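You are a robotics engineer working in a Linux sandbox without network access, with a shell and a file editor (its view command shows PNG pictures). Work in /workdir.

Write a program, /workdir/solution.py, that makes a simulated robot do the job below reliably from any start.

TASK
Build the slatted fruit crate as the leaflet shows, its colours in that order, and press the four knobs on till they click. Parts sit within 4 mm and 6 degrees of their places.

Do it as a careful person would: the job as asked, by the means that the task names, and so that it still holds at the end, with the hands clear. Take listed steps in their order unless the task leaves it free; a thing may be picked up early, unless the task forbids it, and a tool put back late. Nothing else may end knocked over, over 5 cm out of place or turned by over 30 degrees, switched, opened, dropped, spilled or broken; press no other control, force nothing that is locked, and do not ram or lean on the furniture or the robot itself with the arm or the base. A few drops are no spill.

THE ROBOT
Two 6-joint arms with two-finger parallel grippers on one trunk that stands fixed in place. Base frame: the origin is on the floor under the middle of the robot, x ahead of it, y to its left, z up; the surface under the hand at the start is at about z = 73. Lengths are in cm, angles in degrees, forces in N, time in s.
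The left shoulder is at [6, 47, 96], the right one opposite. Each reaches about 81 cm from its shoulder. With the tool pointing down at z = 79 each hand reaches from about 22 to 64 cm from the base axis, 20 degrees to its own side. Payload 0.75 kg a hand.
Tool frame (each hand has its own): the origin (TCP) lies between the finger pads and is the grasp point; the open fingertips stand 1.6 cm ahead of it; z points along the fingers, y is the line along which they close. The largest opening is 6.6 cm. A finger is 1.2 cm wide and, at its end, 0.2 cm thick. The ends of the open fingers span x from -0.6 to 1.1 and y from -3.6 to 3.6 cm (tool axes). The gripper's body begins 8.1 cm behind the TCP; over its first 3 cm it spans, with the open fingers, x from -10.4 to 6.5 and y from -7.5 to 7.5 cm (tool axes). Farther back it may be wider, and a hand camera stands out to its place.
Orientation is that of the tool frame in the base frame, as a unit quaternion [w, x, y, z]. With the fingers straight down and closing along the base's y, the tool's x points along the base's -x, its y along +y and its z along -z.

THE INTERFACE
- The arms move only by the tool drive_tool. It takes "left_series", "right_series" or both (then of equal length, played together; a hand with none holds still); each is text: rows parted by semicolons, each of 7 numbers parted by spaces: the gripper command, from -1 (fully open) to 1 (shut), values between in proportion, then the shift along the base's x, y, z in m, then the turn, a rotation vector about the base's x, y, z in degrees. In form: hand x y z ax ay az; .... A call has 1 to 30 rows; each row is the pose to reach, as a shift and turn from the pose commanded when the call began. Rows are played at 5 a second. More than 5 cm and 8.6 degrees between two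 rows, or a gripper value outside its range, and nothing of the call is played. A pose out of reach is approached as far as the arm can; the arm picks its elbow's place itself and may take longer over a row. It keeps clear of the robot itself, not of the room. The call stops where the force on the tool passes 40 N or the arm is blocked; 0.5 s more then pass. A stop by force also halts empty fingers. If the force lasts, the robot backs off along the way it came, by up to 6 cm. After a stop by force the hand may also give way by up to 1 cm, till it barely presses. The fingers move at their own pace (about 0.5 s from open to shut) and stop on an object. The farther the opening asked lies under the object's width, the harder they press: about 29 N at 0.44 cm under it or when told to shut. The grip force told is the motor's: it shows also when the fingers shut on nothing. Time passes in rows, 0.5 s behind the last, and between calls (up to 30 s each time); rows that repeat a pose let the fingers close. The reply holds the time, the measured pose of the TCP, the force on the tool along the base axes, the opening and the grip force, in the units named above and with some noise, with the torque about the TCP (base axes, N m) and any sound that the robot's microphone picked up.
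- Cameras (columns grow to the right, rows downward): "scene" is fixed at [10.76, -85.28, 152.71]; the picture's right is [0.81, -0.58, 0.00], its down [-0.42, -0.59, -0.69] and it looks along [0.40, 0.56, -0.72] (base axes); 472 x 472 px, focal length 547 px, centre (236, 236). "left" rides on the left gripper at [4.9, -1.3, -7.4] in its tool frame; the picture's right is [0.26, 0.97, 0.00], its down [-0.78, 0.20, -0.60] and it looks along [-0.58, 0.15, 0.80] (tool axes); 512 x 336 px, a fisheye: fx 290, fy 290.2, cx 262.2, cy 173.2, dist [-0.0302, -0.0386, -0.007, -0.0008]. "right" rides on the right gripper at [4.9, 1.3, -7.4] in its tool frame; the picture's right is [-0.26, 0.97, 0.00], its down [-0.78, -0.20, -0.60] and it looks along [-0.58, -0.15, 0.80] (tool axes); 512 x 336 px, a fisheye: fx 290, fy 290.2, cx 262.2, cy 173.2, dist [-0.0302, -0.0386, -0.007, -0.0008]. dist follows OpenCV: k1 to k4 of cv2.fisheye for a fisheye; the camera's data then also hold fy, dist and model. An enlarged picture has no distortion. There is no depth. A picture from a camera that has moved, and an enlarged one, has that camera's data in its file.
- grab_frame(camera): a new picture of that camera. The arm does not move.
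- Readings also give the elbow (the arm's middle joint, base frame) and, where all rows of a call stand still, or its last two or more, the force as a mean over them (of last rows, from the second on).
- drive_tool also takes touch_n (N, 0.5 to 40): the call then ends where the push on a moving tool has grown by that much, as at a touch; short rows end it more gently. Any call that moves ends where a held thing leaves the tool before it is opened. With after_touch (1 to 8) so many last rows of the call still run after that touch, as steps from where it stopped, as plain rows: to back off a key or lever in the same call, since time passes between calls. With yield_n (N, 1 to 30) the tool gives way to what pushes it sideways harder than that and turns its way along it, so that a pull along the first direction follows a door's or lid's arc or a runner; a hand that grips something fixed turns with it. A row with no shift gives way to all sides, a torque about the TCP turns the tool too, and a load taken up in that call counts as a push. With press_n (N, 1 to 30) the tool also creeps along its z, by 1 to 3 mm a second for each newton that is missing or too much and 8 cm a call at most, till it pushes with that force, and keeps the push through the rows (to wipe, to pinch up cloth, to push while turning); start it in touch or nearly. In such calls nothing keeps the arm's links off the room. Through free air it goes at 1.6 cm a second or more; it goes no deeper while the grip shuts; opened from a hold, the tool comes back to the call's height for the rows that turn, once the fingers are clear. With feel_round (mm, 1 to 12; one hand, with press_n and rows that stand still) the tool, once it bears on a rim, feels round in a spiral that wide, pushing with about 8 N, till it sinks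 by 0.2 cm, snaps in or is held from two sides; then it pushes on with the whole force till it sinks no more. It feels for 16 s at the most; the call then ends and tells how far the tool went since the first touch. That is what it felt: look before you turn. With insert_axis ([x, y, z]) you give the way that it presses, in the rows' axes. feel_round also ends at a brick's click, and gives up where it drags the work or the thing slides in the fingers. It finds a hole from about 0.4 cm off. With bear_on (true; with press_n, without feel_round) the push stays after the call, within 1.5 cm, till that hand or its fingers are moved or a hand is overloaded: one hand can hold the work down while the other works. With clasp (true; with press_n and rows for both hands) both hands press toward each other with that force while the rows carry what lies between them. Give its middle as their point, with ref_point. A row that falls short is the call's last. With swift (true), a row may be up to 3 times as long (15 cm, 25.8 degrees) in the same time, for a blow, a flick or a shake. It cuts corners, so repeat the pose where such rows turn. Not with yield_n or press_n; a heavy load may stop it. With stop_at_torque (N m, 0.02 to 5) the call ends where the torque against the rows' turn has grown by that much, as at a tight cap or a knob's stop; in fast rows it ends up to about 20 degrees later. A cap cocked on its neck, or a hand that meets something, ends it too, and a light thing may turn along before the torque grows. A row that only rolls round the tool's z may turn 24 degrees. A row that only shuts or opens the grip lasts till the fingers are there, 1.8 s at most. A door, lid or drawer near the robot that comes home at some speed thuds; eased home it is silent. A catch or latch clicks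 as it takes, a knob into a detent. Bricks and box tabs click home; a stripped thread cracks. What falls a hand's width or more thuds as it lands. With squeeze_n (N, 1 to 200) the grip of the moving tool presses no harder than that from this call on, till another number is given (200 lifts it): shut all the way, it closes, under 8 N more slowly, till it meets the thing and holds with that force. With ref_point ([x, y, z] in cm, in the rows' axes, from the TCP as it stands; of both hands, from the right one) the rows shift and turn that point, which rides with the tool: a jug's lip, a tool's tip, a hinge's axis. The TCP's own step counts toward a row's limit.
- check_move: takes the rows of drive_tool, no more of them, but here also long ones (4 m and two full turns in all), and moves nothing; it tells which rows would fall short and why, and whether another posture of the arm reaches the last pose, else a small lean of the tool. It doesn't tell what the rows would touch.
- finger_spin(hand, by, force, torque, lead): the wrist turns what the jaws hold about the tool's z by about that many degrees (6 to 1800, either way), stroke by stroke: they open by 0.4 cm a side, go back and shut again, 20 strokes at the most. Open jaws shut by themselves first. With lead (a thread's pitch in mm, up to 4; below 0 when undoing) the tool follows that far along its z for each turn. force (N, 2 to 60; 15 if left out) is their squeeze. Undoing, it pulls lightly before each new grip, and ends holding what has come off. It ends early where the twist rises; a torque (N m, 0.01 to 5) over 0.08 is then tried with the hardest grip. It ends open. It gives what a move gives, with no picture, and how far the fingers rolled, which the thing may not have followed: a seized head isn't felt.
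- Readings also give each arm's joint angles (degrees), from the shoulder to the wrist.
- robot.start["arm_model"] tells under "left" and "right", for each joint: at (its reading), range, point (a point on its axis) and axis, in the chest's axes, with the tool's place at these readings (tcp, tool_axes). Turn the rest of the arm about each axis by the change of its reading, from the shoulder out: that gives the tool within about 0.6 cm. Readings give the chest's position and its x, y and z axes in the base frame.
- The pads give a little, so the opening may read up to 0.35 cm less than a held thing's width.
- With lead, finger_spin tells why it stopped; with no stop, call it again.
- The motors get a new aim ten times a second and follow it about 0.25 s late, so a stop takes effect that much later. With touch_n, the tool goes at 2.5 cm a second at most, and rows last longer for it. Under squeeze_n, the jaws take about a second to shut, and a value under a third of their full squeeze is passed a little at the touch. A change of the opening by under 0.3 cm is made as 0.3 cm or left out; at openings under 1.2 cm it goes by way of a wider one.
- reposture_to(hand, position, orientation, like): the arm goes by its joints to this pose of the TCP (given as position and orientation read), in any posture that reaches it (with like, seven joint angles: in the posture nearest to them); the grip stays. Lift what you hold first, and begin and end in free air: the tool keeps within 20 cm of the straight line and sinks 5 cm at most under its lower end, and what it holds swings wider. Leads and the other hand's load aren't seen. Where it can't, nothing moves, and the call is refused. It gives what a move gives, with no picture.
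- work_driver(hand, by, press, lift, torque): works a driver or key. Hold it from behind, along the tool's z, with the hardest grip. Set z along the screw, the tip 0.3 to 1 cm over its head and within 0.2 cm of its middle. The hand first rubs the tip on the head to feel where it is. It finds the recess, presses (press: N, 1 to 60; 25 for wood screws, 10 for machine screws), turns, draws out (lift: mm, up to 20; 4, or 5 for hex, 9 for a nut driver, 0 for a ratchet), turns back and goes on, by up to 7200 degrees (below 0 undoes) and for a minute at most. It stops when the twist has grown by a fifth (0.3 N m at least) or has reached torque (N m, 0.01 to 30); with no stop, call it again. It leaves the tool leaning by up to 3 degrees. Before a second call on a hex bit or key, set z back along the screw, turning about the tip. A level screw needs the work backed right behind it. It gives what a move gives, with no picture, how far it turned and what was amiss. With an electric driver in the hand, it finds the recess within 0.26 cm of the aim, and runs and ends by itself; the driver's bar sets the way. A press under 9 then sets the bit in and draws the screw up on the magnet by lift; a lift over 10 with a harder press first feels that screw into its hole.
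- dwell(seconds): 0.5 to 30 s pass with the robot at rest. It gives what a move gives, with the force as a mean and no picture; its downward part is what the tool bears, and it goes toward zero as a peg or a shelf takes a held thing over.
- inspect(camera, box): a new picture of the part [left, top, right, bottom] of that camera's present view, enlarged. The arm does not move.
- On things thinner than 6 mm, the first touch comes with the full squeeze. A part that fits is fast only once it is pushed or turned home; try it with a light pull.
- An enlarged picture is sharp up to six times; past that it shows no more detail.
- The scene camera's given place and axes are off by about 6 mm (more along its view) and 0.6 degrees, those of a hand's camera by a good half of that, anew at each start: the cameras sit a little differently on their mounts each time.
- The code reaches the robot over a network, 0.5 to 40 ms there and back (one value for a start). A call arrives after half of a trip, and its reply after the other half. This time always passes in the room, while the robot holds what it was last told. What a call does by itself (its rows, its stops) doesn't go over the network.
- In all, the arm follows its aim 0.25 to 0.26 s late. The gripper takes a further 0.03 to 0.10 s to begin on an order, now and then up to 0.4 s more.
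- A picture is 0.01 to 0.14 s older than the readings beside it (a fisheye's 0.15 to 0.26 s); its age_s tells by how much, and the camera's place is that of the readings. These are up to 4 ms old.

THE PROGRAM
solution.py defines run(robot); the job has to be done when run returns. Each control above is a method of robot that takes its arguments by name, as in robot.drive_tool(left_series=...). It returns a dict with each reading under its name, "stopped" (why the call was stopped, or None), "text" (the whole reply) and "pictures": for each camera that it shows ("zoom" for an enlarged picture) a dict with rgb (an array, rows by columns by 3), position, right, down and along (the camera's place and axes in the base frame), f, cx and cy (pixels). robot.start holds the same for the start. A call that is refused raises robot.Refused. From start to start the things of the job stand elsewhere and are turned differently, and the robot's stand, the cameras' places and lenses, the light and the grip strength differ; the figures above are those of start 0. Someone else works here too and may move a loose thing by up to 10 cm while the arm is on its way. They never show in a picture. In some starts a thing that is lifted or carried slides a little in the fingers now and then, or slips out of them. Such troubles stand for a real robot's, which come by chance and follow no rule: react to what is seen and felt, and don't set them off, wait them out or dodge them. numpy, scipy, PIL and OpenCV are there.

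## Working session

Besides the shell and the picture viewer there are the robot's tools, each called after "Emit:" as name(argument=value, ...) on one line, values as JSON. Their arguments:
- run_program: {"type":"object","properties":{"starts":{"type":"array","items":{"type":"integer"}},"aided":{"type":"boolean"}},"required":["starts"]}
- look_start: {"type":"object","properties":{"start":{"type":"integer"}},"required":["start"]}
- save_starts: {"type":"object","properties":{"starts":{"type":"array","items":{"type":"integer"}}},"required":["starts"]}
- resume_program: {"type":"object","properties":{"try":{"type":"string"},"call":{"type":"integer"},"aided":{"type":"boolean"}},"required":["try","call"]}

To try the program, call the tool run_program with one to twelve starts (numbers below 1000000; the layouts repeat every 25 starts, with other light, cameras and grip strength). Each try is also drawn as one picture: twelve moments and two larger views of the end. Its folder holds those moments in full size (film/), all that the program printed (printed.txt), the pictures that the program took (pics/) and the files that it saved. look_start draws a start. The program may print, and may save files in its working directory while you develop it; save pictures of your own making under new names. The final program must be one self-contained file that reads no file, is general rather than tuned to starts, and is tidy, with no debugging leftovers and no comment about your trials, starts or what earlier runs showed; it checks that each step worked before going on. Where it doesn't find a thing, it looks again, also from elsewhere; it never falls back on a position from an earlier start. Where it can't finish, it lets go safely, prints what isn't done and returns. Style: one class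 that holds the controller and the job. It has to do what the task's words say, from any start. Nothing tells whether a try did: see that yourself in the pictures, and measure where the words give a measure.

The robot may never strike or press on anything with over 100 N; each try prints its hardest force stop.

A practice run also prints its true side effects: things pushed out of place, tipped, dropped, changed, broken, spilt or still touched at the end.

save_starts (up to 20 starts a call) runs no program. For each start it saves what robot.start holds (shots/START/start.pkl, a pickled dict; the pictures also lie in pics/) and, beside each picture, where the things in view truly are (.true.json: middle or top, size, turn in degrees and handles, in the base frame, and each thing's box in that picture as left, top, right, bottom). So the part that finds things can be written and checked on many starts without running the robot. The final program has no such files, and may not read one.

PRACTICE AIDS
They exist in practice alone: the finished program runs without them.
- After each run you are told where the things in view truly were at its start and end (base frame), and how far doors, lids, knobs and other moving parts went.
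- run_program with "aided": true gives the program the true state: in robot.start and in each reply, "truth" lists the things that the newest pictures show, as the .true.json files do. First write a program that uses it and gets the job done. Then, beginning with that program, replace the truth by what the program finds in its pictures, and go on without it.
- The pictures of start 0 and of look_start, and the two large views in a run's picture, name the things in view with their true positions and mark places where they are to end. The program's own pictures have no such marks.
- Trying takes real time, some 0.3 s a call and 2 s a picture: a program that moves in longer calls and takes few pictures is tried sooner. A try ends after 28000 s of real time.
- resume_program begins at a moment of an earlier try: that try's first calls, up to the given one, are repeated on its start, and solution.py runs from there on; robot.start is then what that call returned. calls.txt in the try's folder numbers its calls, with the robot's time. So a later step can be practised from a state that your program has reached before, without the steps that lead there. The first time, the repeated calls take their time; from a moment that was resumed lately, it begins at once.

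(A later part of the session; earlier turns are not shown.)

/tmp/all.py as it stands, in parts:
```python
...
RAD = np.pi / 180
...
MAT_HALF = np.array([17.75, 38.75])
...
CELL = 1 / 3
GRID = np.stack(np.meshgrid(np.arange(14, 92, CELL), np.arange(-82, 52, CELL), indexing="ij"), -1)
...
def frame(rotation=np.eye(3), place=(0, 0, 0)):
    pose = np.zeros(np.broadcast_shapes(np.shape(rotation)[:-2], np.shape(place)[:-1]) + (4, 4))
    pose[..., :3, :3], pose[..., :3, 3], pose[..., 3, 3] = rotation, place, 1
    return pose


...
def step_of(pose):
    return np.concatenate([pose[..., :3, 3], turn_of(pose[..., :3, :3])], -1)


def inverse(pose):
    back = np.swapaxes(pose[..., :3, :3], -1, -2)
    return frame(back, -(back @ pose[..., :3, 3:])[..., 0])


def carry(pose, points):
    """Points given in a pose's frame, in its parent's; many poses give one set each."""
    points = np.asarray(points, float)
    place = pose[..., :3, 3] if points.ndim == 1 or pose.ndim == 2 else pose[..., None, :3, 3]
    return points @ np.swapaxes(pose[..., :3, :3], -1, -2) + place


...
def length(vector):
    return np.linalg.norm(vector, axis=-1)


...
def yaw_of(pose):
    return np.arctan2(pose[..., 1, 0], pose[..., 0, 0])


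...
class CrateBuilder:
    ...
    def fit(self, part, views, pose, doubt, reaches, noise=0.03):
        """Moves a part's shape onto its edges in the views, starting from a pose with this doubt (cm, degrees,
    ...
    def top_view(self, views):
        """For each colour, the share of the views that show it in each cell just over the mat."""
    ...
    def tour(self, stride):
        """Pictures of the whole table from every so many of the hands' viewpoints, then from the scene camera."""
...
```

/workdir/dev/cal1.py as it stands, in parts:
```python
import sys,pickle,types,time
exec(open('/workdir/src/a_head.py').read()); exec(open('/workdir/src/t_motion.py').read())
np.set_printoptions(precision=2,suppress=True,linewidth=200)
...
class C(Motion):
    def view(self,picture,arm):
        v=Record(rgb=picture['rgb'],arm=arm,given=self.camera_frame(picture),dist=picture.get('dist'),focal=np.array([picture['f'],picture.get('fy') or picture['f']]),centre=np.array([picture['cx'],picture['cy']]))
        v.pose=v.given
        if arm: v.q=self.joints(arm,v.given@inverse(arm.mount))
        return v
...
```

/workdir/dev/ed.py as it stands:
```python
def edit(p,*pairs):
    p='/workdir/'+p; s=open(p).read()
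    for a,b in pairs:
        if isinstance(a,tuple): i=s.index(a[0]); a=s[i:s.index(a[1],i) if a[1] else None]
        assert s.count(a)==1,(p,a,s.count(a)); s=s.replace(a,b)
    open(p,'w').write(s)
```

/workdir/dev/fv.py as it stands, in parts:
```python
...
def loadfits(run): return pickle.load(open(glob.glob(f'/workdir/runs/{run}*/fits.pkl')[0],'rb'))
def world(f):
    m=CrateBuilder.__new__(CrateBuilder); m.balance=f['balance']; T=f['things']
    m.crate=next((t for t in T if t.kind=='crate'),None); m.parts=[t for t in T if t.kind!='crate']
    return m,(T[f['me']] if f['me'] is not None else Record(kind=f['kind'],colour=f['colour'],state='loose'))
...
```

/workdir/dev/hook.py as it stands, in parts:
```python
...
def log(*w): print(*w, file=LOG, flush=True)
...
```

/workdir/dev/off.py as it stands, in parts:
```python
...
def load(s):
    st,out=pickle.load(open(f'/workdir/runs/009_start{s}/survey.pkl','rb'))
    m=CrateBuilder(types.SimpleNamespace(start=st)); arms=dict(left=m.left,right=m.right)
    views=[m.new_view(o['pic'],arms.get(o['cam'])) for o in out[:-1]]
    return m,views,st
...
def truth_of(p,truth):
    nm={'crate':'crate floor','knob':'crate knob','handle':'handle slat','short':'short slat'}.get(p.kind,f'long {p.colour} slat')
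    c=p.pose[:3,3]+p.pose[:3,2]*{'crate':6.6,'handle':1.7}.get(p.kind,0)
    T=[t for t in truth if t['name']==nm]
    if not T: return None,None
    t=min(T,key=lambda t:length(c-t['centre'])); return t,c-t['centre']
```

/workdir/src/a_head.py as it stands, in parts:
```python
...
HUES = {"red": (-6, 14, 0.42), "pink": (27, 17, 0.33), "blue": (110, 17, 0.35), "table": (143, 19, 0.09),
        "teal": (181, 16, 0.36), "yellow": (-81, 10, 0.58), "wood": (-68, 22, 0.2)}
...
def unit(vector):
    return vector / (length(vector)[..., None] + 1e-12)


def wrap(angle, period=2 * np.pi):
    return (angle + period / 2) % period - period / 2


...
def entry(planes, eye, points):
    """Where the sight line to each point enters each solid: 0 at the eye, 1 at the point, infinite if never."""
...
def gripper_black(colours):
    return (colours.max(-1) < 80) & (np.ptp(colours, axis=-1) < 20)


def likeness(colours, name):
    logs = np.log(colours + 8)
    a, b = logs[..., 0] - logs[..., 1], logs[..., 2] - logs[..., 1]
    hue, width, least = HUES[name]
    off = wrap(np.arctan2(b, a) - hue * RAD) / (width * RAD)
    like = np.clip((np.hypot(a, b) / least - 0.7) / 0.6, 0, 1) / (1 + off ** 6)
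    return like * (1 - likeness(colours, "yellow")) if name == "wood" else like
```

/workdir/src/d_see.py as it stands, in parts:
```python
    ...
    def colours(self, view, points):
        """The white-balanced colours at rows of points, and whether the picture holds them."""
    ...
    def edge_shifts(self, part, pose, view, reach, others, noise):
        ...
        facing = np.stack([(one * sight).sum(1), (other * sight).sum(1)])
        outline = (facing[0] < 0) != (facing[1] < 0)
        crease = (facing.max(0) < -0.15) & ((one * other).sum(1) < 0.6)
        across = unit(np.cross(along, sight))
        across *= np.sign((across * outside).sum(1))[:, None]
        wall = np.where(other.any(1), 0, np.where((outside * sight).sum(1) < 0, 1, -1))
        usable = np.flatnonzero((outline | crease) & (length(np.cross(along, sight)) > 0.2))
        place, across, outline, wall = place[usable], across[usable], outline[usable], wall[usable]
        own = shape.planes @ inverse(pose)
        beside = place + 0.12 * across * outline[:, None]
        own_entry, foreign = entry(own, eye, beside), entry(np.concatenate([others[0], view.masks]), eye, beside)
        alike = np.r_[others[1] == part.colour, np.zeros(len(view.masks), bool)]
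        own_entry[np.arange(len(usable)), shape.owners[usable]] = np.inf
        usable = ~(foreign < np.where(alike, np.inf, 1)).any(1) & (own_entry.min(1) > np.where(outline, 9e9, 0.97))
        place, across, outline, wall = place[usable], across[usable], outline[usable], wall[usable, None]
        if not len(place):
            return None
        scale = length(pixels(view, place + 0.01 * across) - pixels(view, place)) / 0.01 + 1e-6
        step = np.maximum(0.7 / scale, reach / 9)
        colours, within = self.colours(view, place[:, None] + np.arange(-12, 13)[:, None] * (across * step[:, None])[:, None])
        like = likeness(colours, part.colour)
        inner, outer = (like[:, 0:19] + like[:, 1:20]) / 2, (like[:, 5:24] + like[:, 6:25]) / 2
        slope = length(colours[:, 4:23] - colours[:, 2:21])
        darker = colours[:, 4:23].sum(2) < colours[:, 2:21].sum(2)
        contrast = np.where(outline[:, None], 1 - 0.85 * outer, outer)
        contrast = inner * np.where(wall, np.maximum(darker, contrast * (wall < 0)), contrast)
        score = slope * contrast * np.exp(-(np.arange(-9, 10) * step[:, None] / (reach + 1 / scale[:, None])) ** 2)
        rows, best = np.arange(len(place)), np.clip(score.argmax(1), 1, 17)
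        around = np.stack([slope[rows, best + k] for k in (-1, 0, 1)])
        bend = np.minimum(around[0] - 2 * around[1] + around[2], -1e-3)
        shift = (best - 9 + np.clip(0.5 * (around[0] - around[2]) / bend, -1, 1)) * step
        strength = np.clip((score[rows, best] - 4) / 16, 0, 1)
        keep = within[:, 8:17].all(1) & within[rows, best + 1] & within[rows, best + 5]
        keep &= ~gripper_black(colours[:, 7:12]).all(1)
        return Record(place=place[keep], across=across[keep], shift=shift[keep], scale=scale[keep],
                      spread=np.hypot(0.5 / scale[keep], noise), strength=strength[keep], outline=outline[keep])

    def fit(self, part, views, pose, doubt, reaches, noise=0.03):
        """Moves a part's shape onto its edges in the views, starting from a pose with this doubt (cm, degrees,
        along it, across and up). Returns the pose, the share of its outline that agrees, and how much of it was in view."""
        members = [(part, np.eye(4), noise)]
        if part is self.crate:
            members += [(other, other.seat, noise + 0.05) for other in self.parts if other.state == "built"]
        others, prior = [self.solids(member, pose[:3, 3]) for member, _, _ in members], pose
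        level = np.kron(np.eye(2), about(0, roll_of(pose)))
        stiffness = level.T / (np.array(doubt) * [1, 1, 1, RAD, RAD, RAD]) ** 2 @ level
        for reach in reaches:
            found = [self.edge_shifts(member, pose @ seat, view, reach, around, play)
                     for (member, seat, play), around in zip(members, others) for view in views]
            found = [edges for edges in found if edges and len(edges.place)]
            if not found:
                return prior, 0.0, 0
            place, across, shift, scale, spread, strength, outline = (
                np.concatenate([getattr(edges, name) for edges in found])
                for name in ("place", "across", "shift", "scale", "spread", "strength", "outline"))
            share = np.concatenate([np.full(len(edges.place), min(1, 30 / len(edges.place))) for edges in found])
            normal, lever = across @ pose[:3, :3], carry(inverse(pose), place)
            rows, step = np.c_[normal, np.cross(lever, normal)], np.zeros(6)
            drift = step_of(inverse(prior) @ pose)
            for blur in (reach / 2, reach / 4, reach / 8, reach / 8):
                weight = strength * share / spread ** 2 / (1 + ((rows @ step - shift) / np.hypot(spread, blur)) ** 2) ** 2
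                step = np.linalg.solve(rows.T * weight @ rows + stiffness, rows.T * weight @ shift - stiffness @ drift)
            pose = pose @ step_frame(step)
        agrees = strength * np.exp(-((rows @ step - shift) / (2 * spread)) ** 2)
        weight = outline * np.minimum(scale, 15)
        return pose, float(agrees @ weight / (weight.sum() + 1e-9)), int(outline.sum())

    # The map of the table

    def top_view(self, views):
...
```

View /tmp/m.png

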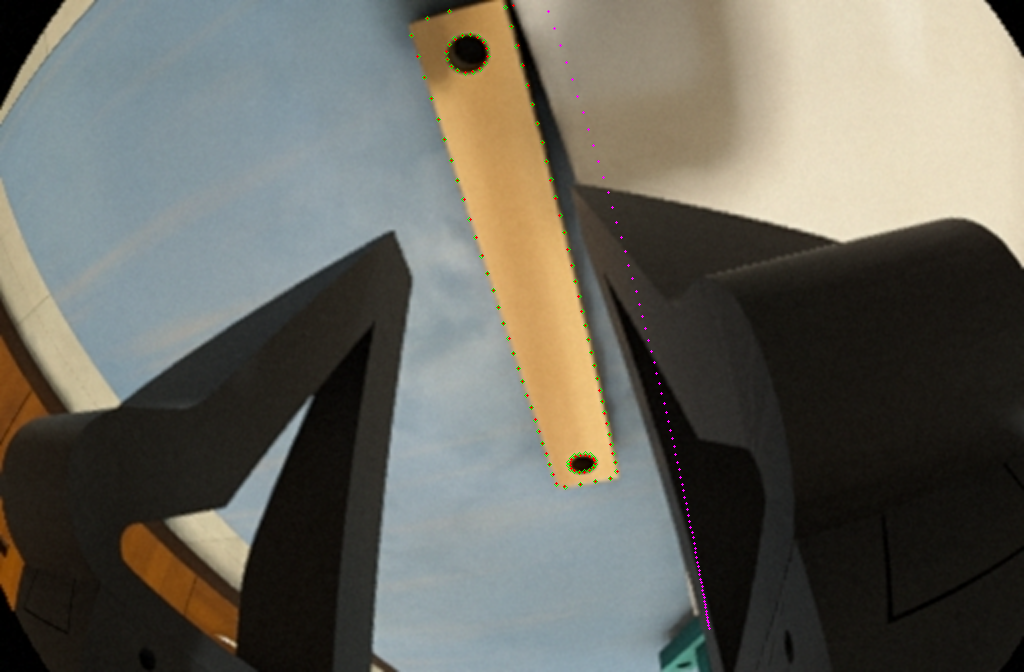

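```bash
cd /workdir; cat > /tmp/a.py <<'E'
exec(open('/workdir/dev/off.py').read())
for s in (0,2,3,5,6,8,9,11):
    d,views,st=pickle.load(open(f'/tmp/map{s}.pkl','rb')); m=CrateBuilder.__new__(CrateBuilder); m.__dict__=d
    T=[t for t in st['truth'] if 'board' in t['name']]
    sh=m.top_view(views); w=sh['white']-sh['table']; out=[]
    for ax,sg in ((0,-1),(0,1),(1,-1),(1,1)):
        o=np.arange(-2,2.01,.1); al=np.linspace(-.9,.9,60)*MAT_HALF[1-ax]
        P=np.zeros((len(o),60,3)); P[...,ax]=sg*(MAT_HALF[ax]+o[:,None]); P[...,1-ax]=al
        c=((carry(m.mat,P)[...,:2]-GRID[0,0])/CELL).astype(np.float32)
        pr=np.median(cv2.remap(sh['white'],c[...,::-1].copy(),None,1),1); pr=(pr-pr.min())/np.ptp(pr); out.append(round(o[0]+pr.sum()*.1-.05,2))
    ds=np.median([truth_of(p,st['truth'])[1] for p in m.parts],0)
    print(s,m.mat[:2,3],round(yaw_of(m.mat)/RAD,1),out,[(t['centre'],t['size'],t['yaw']) for t in T],'shift',ds)
E
OMP_NUM_THREADS=1 timeout 300 python /tmp/a.py | sed 's/np.float[0-9]*//g' | head -20
```

```text
0 [ 47. -17.] -1.5 [(0.15), (-0.63), (0.62), (-0.07)] [] shift [-0.02  0.58 -0.  ]
2 [ 42.33 -14.67] 0.0 [(-0.0), (0.06), (0.6), (-0.28)] [] shift [0.14 0.19 0.  ]
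3 [ 46.   -15.33] -1.0 [(0.44), (0.15), (0.4), (-0.06)] [] shift [-0.12 -0.   -0.  ]
5 [ 51.33 -10.67] -0.5 [(0.21), (-0.41), (0.62), (-0.04)] [] shift [ 0.08 -0.71 -0.01]
6 [42.   -8.67] 0.5 [(0.2), (-0.34), (0.47), (-0.16)] [] shift [-0.01 -0.08  0.  ]
8 [52.67 -7.  ] -1.0 [(0.13), (-0.84), (-0.38), (-0.33)] [] shift [ 0.24 -0.1   0.  ]
9 [ 47.33 -14.  ] 0.0 [(-0.05), (-0.18), (0.65), (-0.01)] [] shift [ 0.11 -0.5  -0.02]
11 [ 47.33 -14.33] -0.5 [(-0.0), (0.34), (0.67), (-0.09)] [] shift [ 0.41 -0.12  0.  ]
```

```bash
cd /workdir; cat > /tmp/a.py <<'E'
import re,glob,numpy as np
np.set_printoptions(precision=1,suppress=True)
for f in sorted(glob.glob('runs/01[123]_*/log.txt')):
    L=open(f).read().split('\n'); tour=[]; free=[]; k=None; seen=False; ret=0
    for l in L:
        if 'survey' in l and l.startswith('['): seen=True
        if l.startswith('['): k=0 if (' pick ' in l or ' put ' in l or ' thread ' in l) else None
        m=re.search(r'lead z (\S+) .*F \[(.*)\]',l)
        if m:
            z=float(m[1]); F=[float(a) for a in m[2].split()]
            if not seen: tour.append(F[2])
            elif k is not None:
                k+=1
                if k<=4: free.append(F[2])
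    if free: print(f[5:15],'tour',np.percentile(tour,[50,90,100]),'free',np.percentile(free,[50,90,98,100]),len(free))
E
timeout 60 python /tmp/a.py
```

```text
011_start2 tour [-1.6  3.7  6.9] free [4.2 5.3 5.7 6.1] 40
011_start9 tour [-0.9  3.1  5.7] free [ 4.2  8.3 12.5 13.6] 12
012_start2 tour [-1.2  3.5  6.9] free [ 4.5  5.4  7.1 15. ] 44
012_start9 tour [-1.4  3.   5.7] free [4.2 5.  5.4 7.1] 60
013_start2 tour [-1.2  3.9  5.9] free [ 4.5  5.8 21.5 23.8] 154
013_start3 tour [-1.2  3.   5.6] free [ 4.   5.5 21.1 34.4] 84
013_start8 tour [-1.4  3.8  4.8] free [3.8 4.8 5.3 6.2] 200
013_start9 tour [-0.4  4.4  6.2] free [ 3.9  5.5  7.2 11.5] 228
```

```bash
cd /workdir; cat dev/ed.py; cp -r src /tmp/src_013; cat > dev/bench.py <<'E'
# refits logged fits with the present code; negatives = the same with a wrong guess
exec(open('/workdir/dev/fv.py').read().split("if __name__")[0])
import collections
S=collections.defaultdict(list); R=(0.9, 0.6, 0.35, 0.2, 0.15)
for run in sys.argv[1:]:
    F=loadfits(run); last=None
    for i,f in enumerate(F):
        v=f['views'][0]; key=(id(v),f['kind'],f['colour'],f['me'])
        if key==last or len(f['reaches'])!=5 or f['reaches'][0]!=.9: continue
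        last=key; m,p=world(f)
        cat=(p.kind if p.kind in('crate','knob') else 'slat')+'-'+p.state+('-seat' if f['doubt'][0]<.1 else '')
        r=m.fit(p,f['views'],f['pose'],f['doubt'],R); d=step_of(inverse(f['pose'])@r[0])
        neg=[]
        if i%3==0 and 'seat' not in cat:
            for sh in ((2.2,0,0),(0,2.2,0)):
                n=m.fit(p,f['views'],r[0]@frame(place=sh),f['doubt'],R)
                neg.append(n[1]*(n[2]>=6) if length((n[0]-r[0])[:3,3])>.7 else np.nan)
        S[cat].append((r[1],f['out'][1],*(neg or [np.nan]*2),run[-1]+'#'+str(i),d))
for c in sorted(S):
    a=np.array([s[:4] for s in S[c]]); pc=lambda x,q: np.nanpercentile(x,q) if np.isfinite(x).any() else ''
    print(c,len(a),'q',pc(a[:,0],[5,20,50]),'old',pc(a[:,1],[5,20,50]),'negx',pc(a[:,2],[50,90,100]),'negy',pc(a[:,3],[50,90,100]))
    print('    worst',' '.join('%s:%.2f'%(S[c][k][4],a[k,0]) for k in np.argsort(a[:,0])[:9]),'| neg',' '.join(S[c][k][4] for k in np.argsort(-np.nan_to_num(a[:,2:]).max(1))[:4]))
E
time OMP_NUM_THREADS=1 timeout 550 python dev/bench.py 013_start2 013_start3 013_start8 013_start9 2>&1 | head -30
```

```text
def edit(p,*pairs):
    p='/workdir/'+p; s=open(p).read()
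    for a,b in pairs:
        if isinstance(a,tuple): i=s.index(a[0]); a=s[i:s.index(a[1],i) if a[1] else None]
        assert s.count(a)==1,(p,a,s.count(a)); s=s.replace(a,b)
    open(p,'w').write(s)
crate-loose 120 q [0.42 0.52 0.64] old [0.42 0.52 0.64] negx [0.19 0.29 0.34] negy [0.38 0.63 0.77]
    worst 2#170:0.13 3#105:0.17 9#249:0.36 9#291:0.39 9#334:0.41 9#248:0.42 9#186:0.42 9#335:0.42 9#246:0.43 | neg 2#27 8#57 2#84 9#51
knob-held 27 q [0.44 0.52 0.66] old [0.44 0.52 0.66] negx [0.08 0.09 0.09] negy [0.05 0.25 0.3 ]
    worst 8#25:0.35 8#19:0.42 8#22:0.49 8#41:0.49 8#35:0.50 8#13:0.51 8#16:0.55 8#44:0.55 2#7:0.60 | neg 9#441 9#417 9#429 2#4
knob-loose 42 q [0.71 0.77 0.84] old [0.71 0.77 0.84] negx [0.04 0.05 0.07] negy [0.01 0.05 0.06]
    worst 9#453:0.67 8#42:0.70 8#40:0.71 8#21:0.72 8#18:0.73 8#24:0.73 8#15:0.74 8#34:0.75 8#14:0.77 | neg 8#15 3#6 2#9 2#6
knob-loose-seat 4 q [0.17 0.46 0.73] old [0.17 0.46 0.73] negx  negy 
    worst 9#444:0.07 9#420:0.72 9#458:0.73 9#432:0.83 | neg 9#420 9#432 9#444 9#458
slat-held 126 q [0.58 0.74 0.9 ] old [0.58 0.74 0.9 ] negx [0.59 0.73 0.79] negy [0.07 0.56 0.74]
    worst 3#42:0.30 3#149:0.33 9#200:0.42 3#125:0.45 3#74:0.50 3#59:0.53 9#167:0.57 2#67:0.59 8#69:0.61 | neg 8#87 8#99 9#72 3#15
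slat-loose 92 q [0.43 0.75 0.93] old [0.43 0.75 0.93] negx [0.66 0.74 0.77] negy [0.06 0.11 0.14]
    worst 2#70:0.02 3#106:0.22 3#164:0.29 3#57:0.42 3#41:0.43 3#148:0.43 3#58:0.52 3#124:0.63 9#190:0.63 | neg 9#27 8#60 2#174 8#84
slat-loose-seat 29 q [0.81 0.91 0.96] old [0.81 0.91 0.96] negx  negy 
    worst 9#336:0.79 9#414:0.81 3#18:0.81 3#147:0.89 8#126:0.90 9#187:0.91 9#223:0.91 2#78:0.91 9#96:0.93 | neg 2#21 2#29 2#65 2#78
real	0m30.748s
user	0m29.286s
sys	0m0.252s
```

```bash
cd /workdir; cat > /tmp/e.py <<'E'
exec(open('/workdir/dev/ed.py').read())
edit('src/a_head.py',
(('def likeness(','\n\n\n\n') if 0 else ('def likeness(',None),
'''def likeness(colours, name, washed=0.0):
    """How much the colours look like the named one; a sheen may have washed it out, which counts that much."""
    logs = np.log(colours + 8)
    a, b = logs[..., 0] - logs[..., 1], logs[..., 2] - logs[..., 1]
    hue, width, least = HUES[name]
    off, saturation = wrap(np.arctan2(b, a) - hue * RAD) / (width * RAD), np.hypot(a, b)
    like = np.maximum(np.clip((saturation / least - 0.7) / 0.6, 0, 1), washed * np.clip((saturation - 0.04) / 0.1, 0, 1))
    like = like / (1 + off ** 6)
    return like * (1 - likeness(colours, "yellow")) if name == "wood" else like


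'''))
edit('src/d_see.py',
(('        own = shape.planes @ inverse(pose)\n','        place, across, outline, wall = place[usable], across[usable], outline[usable], wall[usable, None]'),
'''        solids = np.concatenate([shape.planes @ inverse(pose), others[0], view.masks])
        alike = np.r_[np.ones(len(shape.planes), bool), others[1] == part.colour, np.zeros(len(view.masks), bool)]
        outer, inner = entry(solids, eye, place + np.multiply.outer([0.12, -0.12], across))
        outer[np.arange(len(usable)), shape.owners[usable]] = np.inf
        blends = alike[outer.argmin(1)] & np.isfinite(outer.min(1)) & outline
        usable = (outer.min(1) > 0.98) & alike[inner.argmin(1)] & ~blends
'''),
(('        like = likeness(colours, part.colour)\n','        slope = length('),
'''        inner, outer = likeness(colours[:, :20], part.colour, 0.5 * (part.colour != "wood")), likeness(colours[:, 5:], part.colour)
        if part.kind == "knob":
            inner = np.maximum.accumulate(inner, 1)
        inner, outer = (inner[:, 1:] + inner[:, :-1]) / 2, (outer[:, 1:] + outer[:, :-1]) / 2
'''),
('        keep &= ~gripper_black(colours[:, 7:12]).all(1)\n','        keep &= ~gripper_black(colours[:, 7:12]).all(1) & (colours[:, 8:17].max((1, 2)) > 75)\n'),
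(('        weight = outline * np.minimum(scale, 15)\n','\n    # The map'),
'''        weights = outline * np.minimum(scale, 25) * unit(normal[:, :2]).T ** 2
        return pose, float(np.prod((weights @ agrees + 5) / (weights.sum(1) + 20)) ** 0.5), int(outline.sum())
'''))
E
python /tmp/e.py; tail -c 300 src/a_head.py | cat -A | tail -4; head -3 src/b_arm.py; OMP_NUM_THREADS=1 timeout 550 python dev/bench.py 013_start2 013_start3 013_start8 013_start9 2>&1 | head -30
```

```text
    like = like / (1 + off ** 6)$
    return like * (1 - likeness(colours, "yellow")) if name == "wood" else like$
$
$
class CrateBuilder:
    def __init__(self, robot):
        self.robot = robot
crate-loose 120 q [0.49 0.68 0.76] old [0.42 0.52 0.64] negx [0.1  0.21 0.32] negy [0.24 0.41 0.52]
    worst 2#170:0.06 9#443:0.06 3#105:0.21 9#249:0.35 9#76:0.40 9#186:0.44 2#27:0.49 9#74:0.50 9#248:0.55 | neg 8#57 8#111 2#63 2#114
knob-held 27 q [0.8  0.82 0.86] old [0.44 0.52 0.66] negx [0.1  0.11 0.12] negy [0.05 0.26 0.31]
    worst 2#4:0.79 9#441:0.80 8#35:0.81 8#31:0.81 2#7:0.81 8#41:0.82 3#4:0.82 8#38:0.83 9#454:0.84 | neg 9#441 9#429 9#417 2#4
knob-loose 42 q [0.81 0.83 0.87] old [0.71 0.77 0.84] negx [0.05 0.06 0.09] negy [0.04 0.06 0.07]
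    worst 9#453:0.75 9#415:0.81 8#26:0.81 3#5:0.81 8#36:0.82 8#30:0.82 8#20:0.83 9#33:0.83 9#32:0.83 | neg 8#30 8#27 9#453 3#6
knob-loose-seat 4 q [0.29 0.58 0.88] old [0.17 0.46 0.73] negx  negy 
    worst 9#444:0.19 9#432:0.84 9#420:0.91 9#458:0.91 | neg 9#420 9#432 9#444 9#458
slat-held 126 q [0.6  0.8  0.88] old [0.58 0.74 0.9 ] negx [0.34 0.56 0.72] negy [0.09 0.28 0.41]
    worst 3#149:0.30 2#152:0.37 9#200:0.39 8#69:0.47 8#128:0.49 8#118:0.57 3#42:0.58 8#64:0.64 3#140:0.66 | neg 9#189 8#99 8#87 8#90
slat-loose 92 q [0.57 0.78 0.89] old [0.43 0.75 0.93] negx [0.34 0.45 0.51] negy [0.07 0.11 0.14]
    worst 2#70:0.02 3#106:0.13 3#164:0.21 3#148:0.39 9#190:0.45 9#188:0.68 9#224:0.71 2#66:0.71 9#301:0.73 | neg 8#84 9#165 2#171 8#9
slat-loose-seat 29 q [0.65 0.76 0.79] old [0.81 0.91 0.96] negx  negy 
    worst 9#223:0.52 8#126:0.63 9#198:0.67 3#18:0.70 9#96:0.75 9#336:0.75 8#59:0.76 3#147:0.76 8#67:0.77 | neg 2#21 2#29 2#65 2#78
```

```bash
cd /workdir; sed -i 's/f\[.doubt.\],f\[.reaches.\]); pose=r\[0\]/f["doubt"],f["reaches"]); pose=r[0]/' dev/fv.py; OMP_NUM_THREADS=1 timeout 120 python dev/fv.py 013_start9 249r 76r 200r 189r 013_start2 152r 013_start8 69r | head
```

```text
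249r (0.35407364014903503, 489) [-0.07  0.18  0.04  0.13  0.33  0.46]
76r (0.3971944593746827, 256) [-0.01 -0.01  0.04 -0.06  0.01  0.01]
200r (0.3904403368259488, 86) [ 0.3  -0.24  0.1   0.08 -0.88 -1.98]
189r (0.6988521541735031, 32) [-0.18 -0.02  0.04  0.94 -0.19 -0.48]
152r (0.36556297951834865, 66) [-0.01 -0.12 -0.31  0.65  0.68 -0.15]
69r (0.4723273288403927, 54) [ 0.19 -0.    0.13 -0.74 -0.49 -0.43]
```

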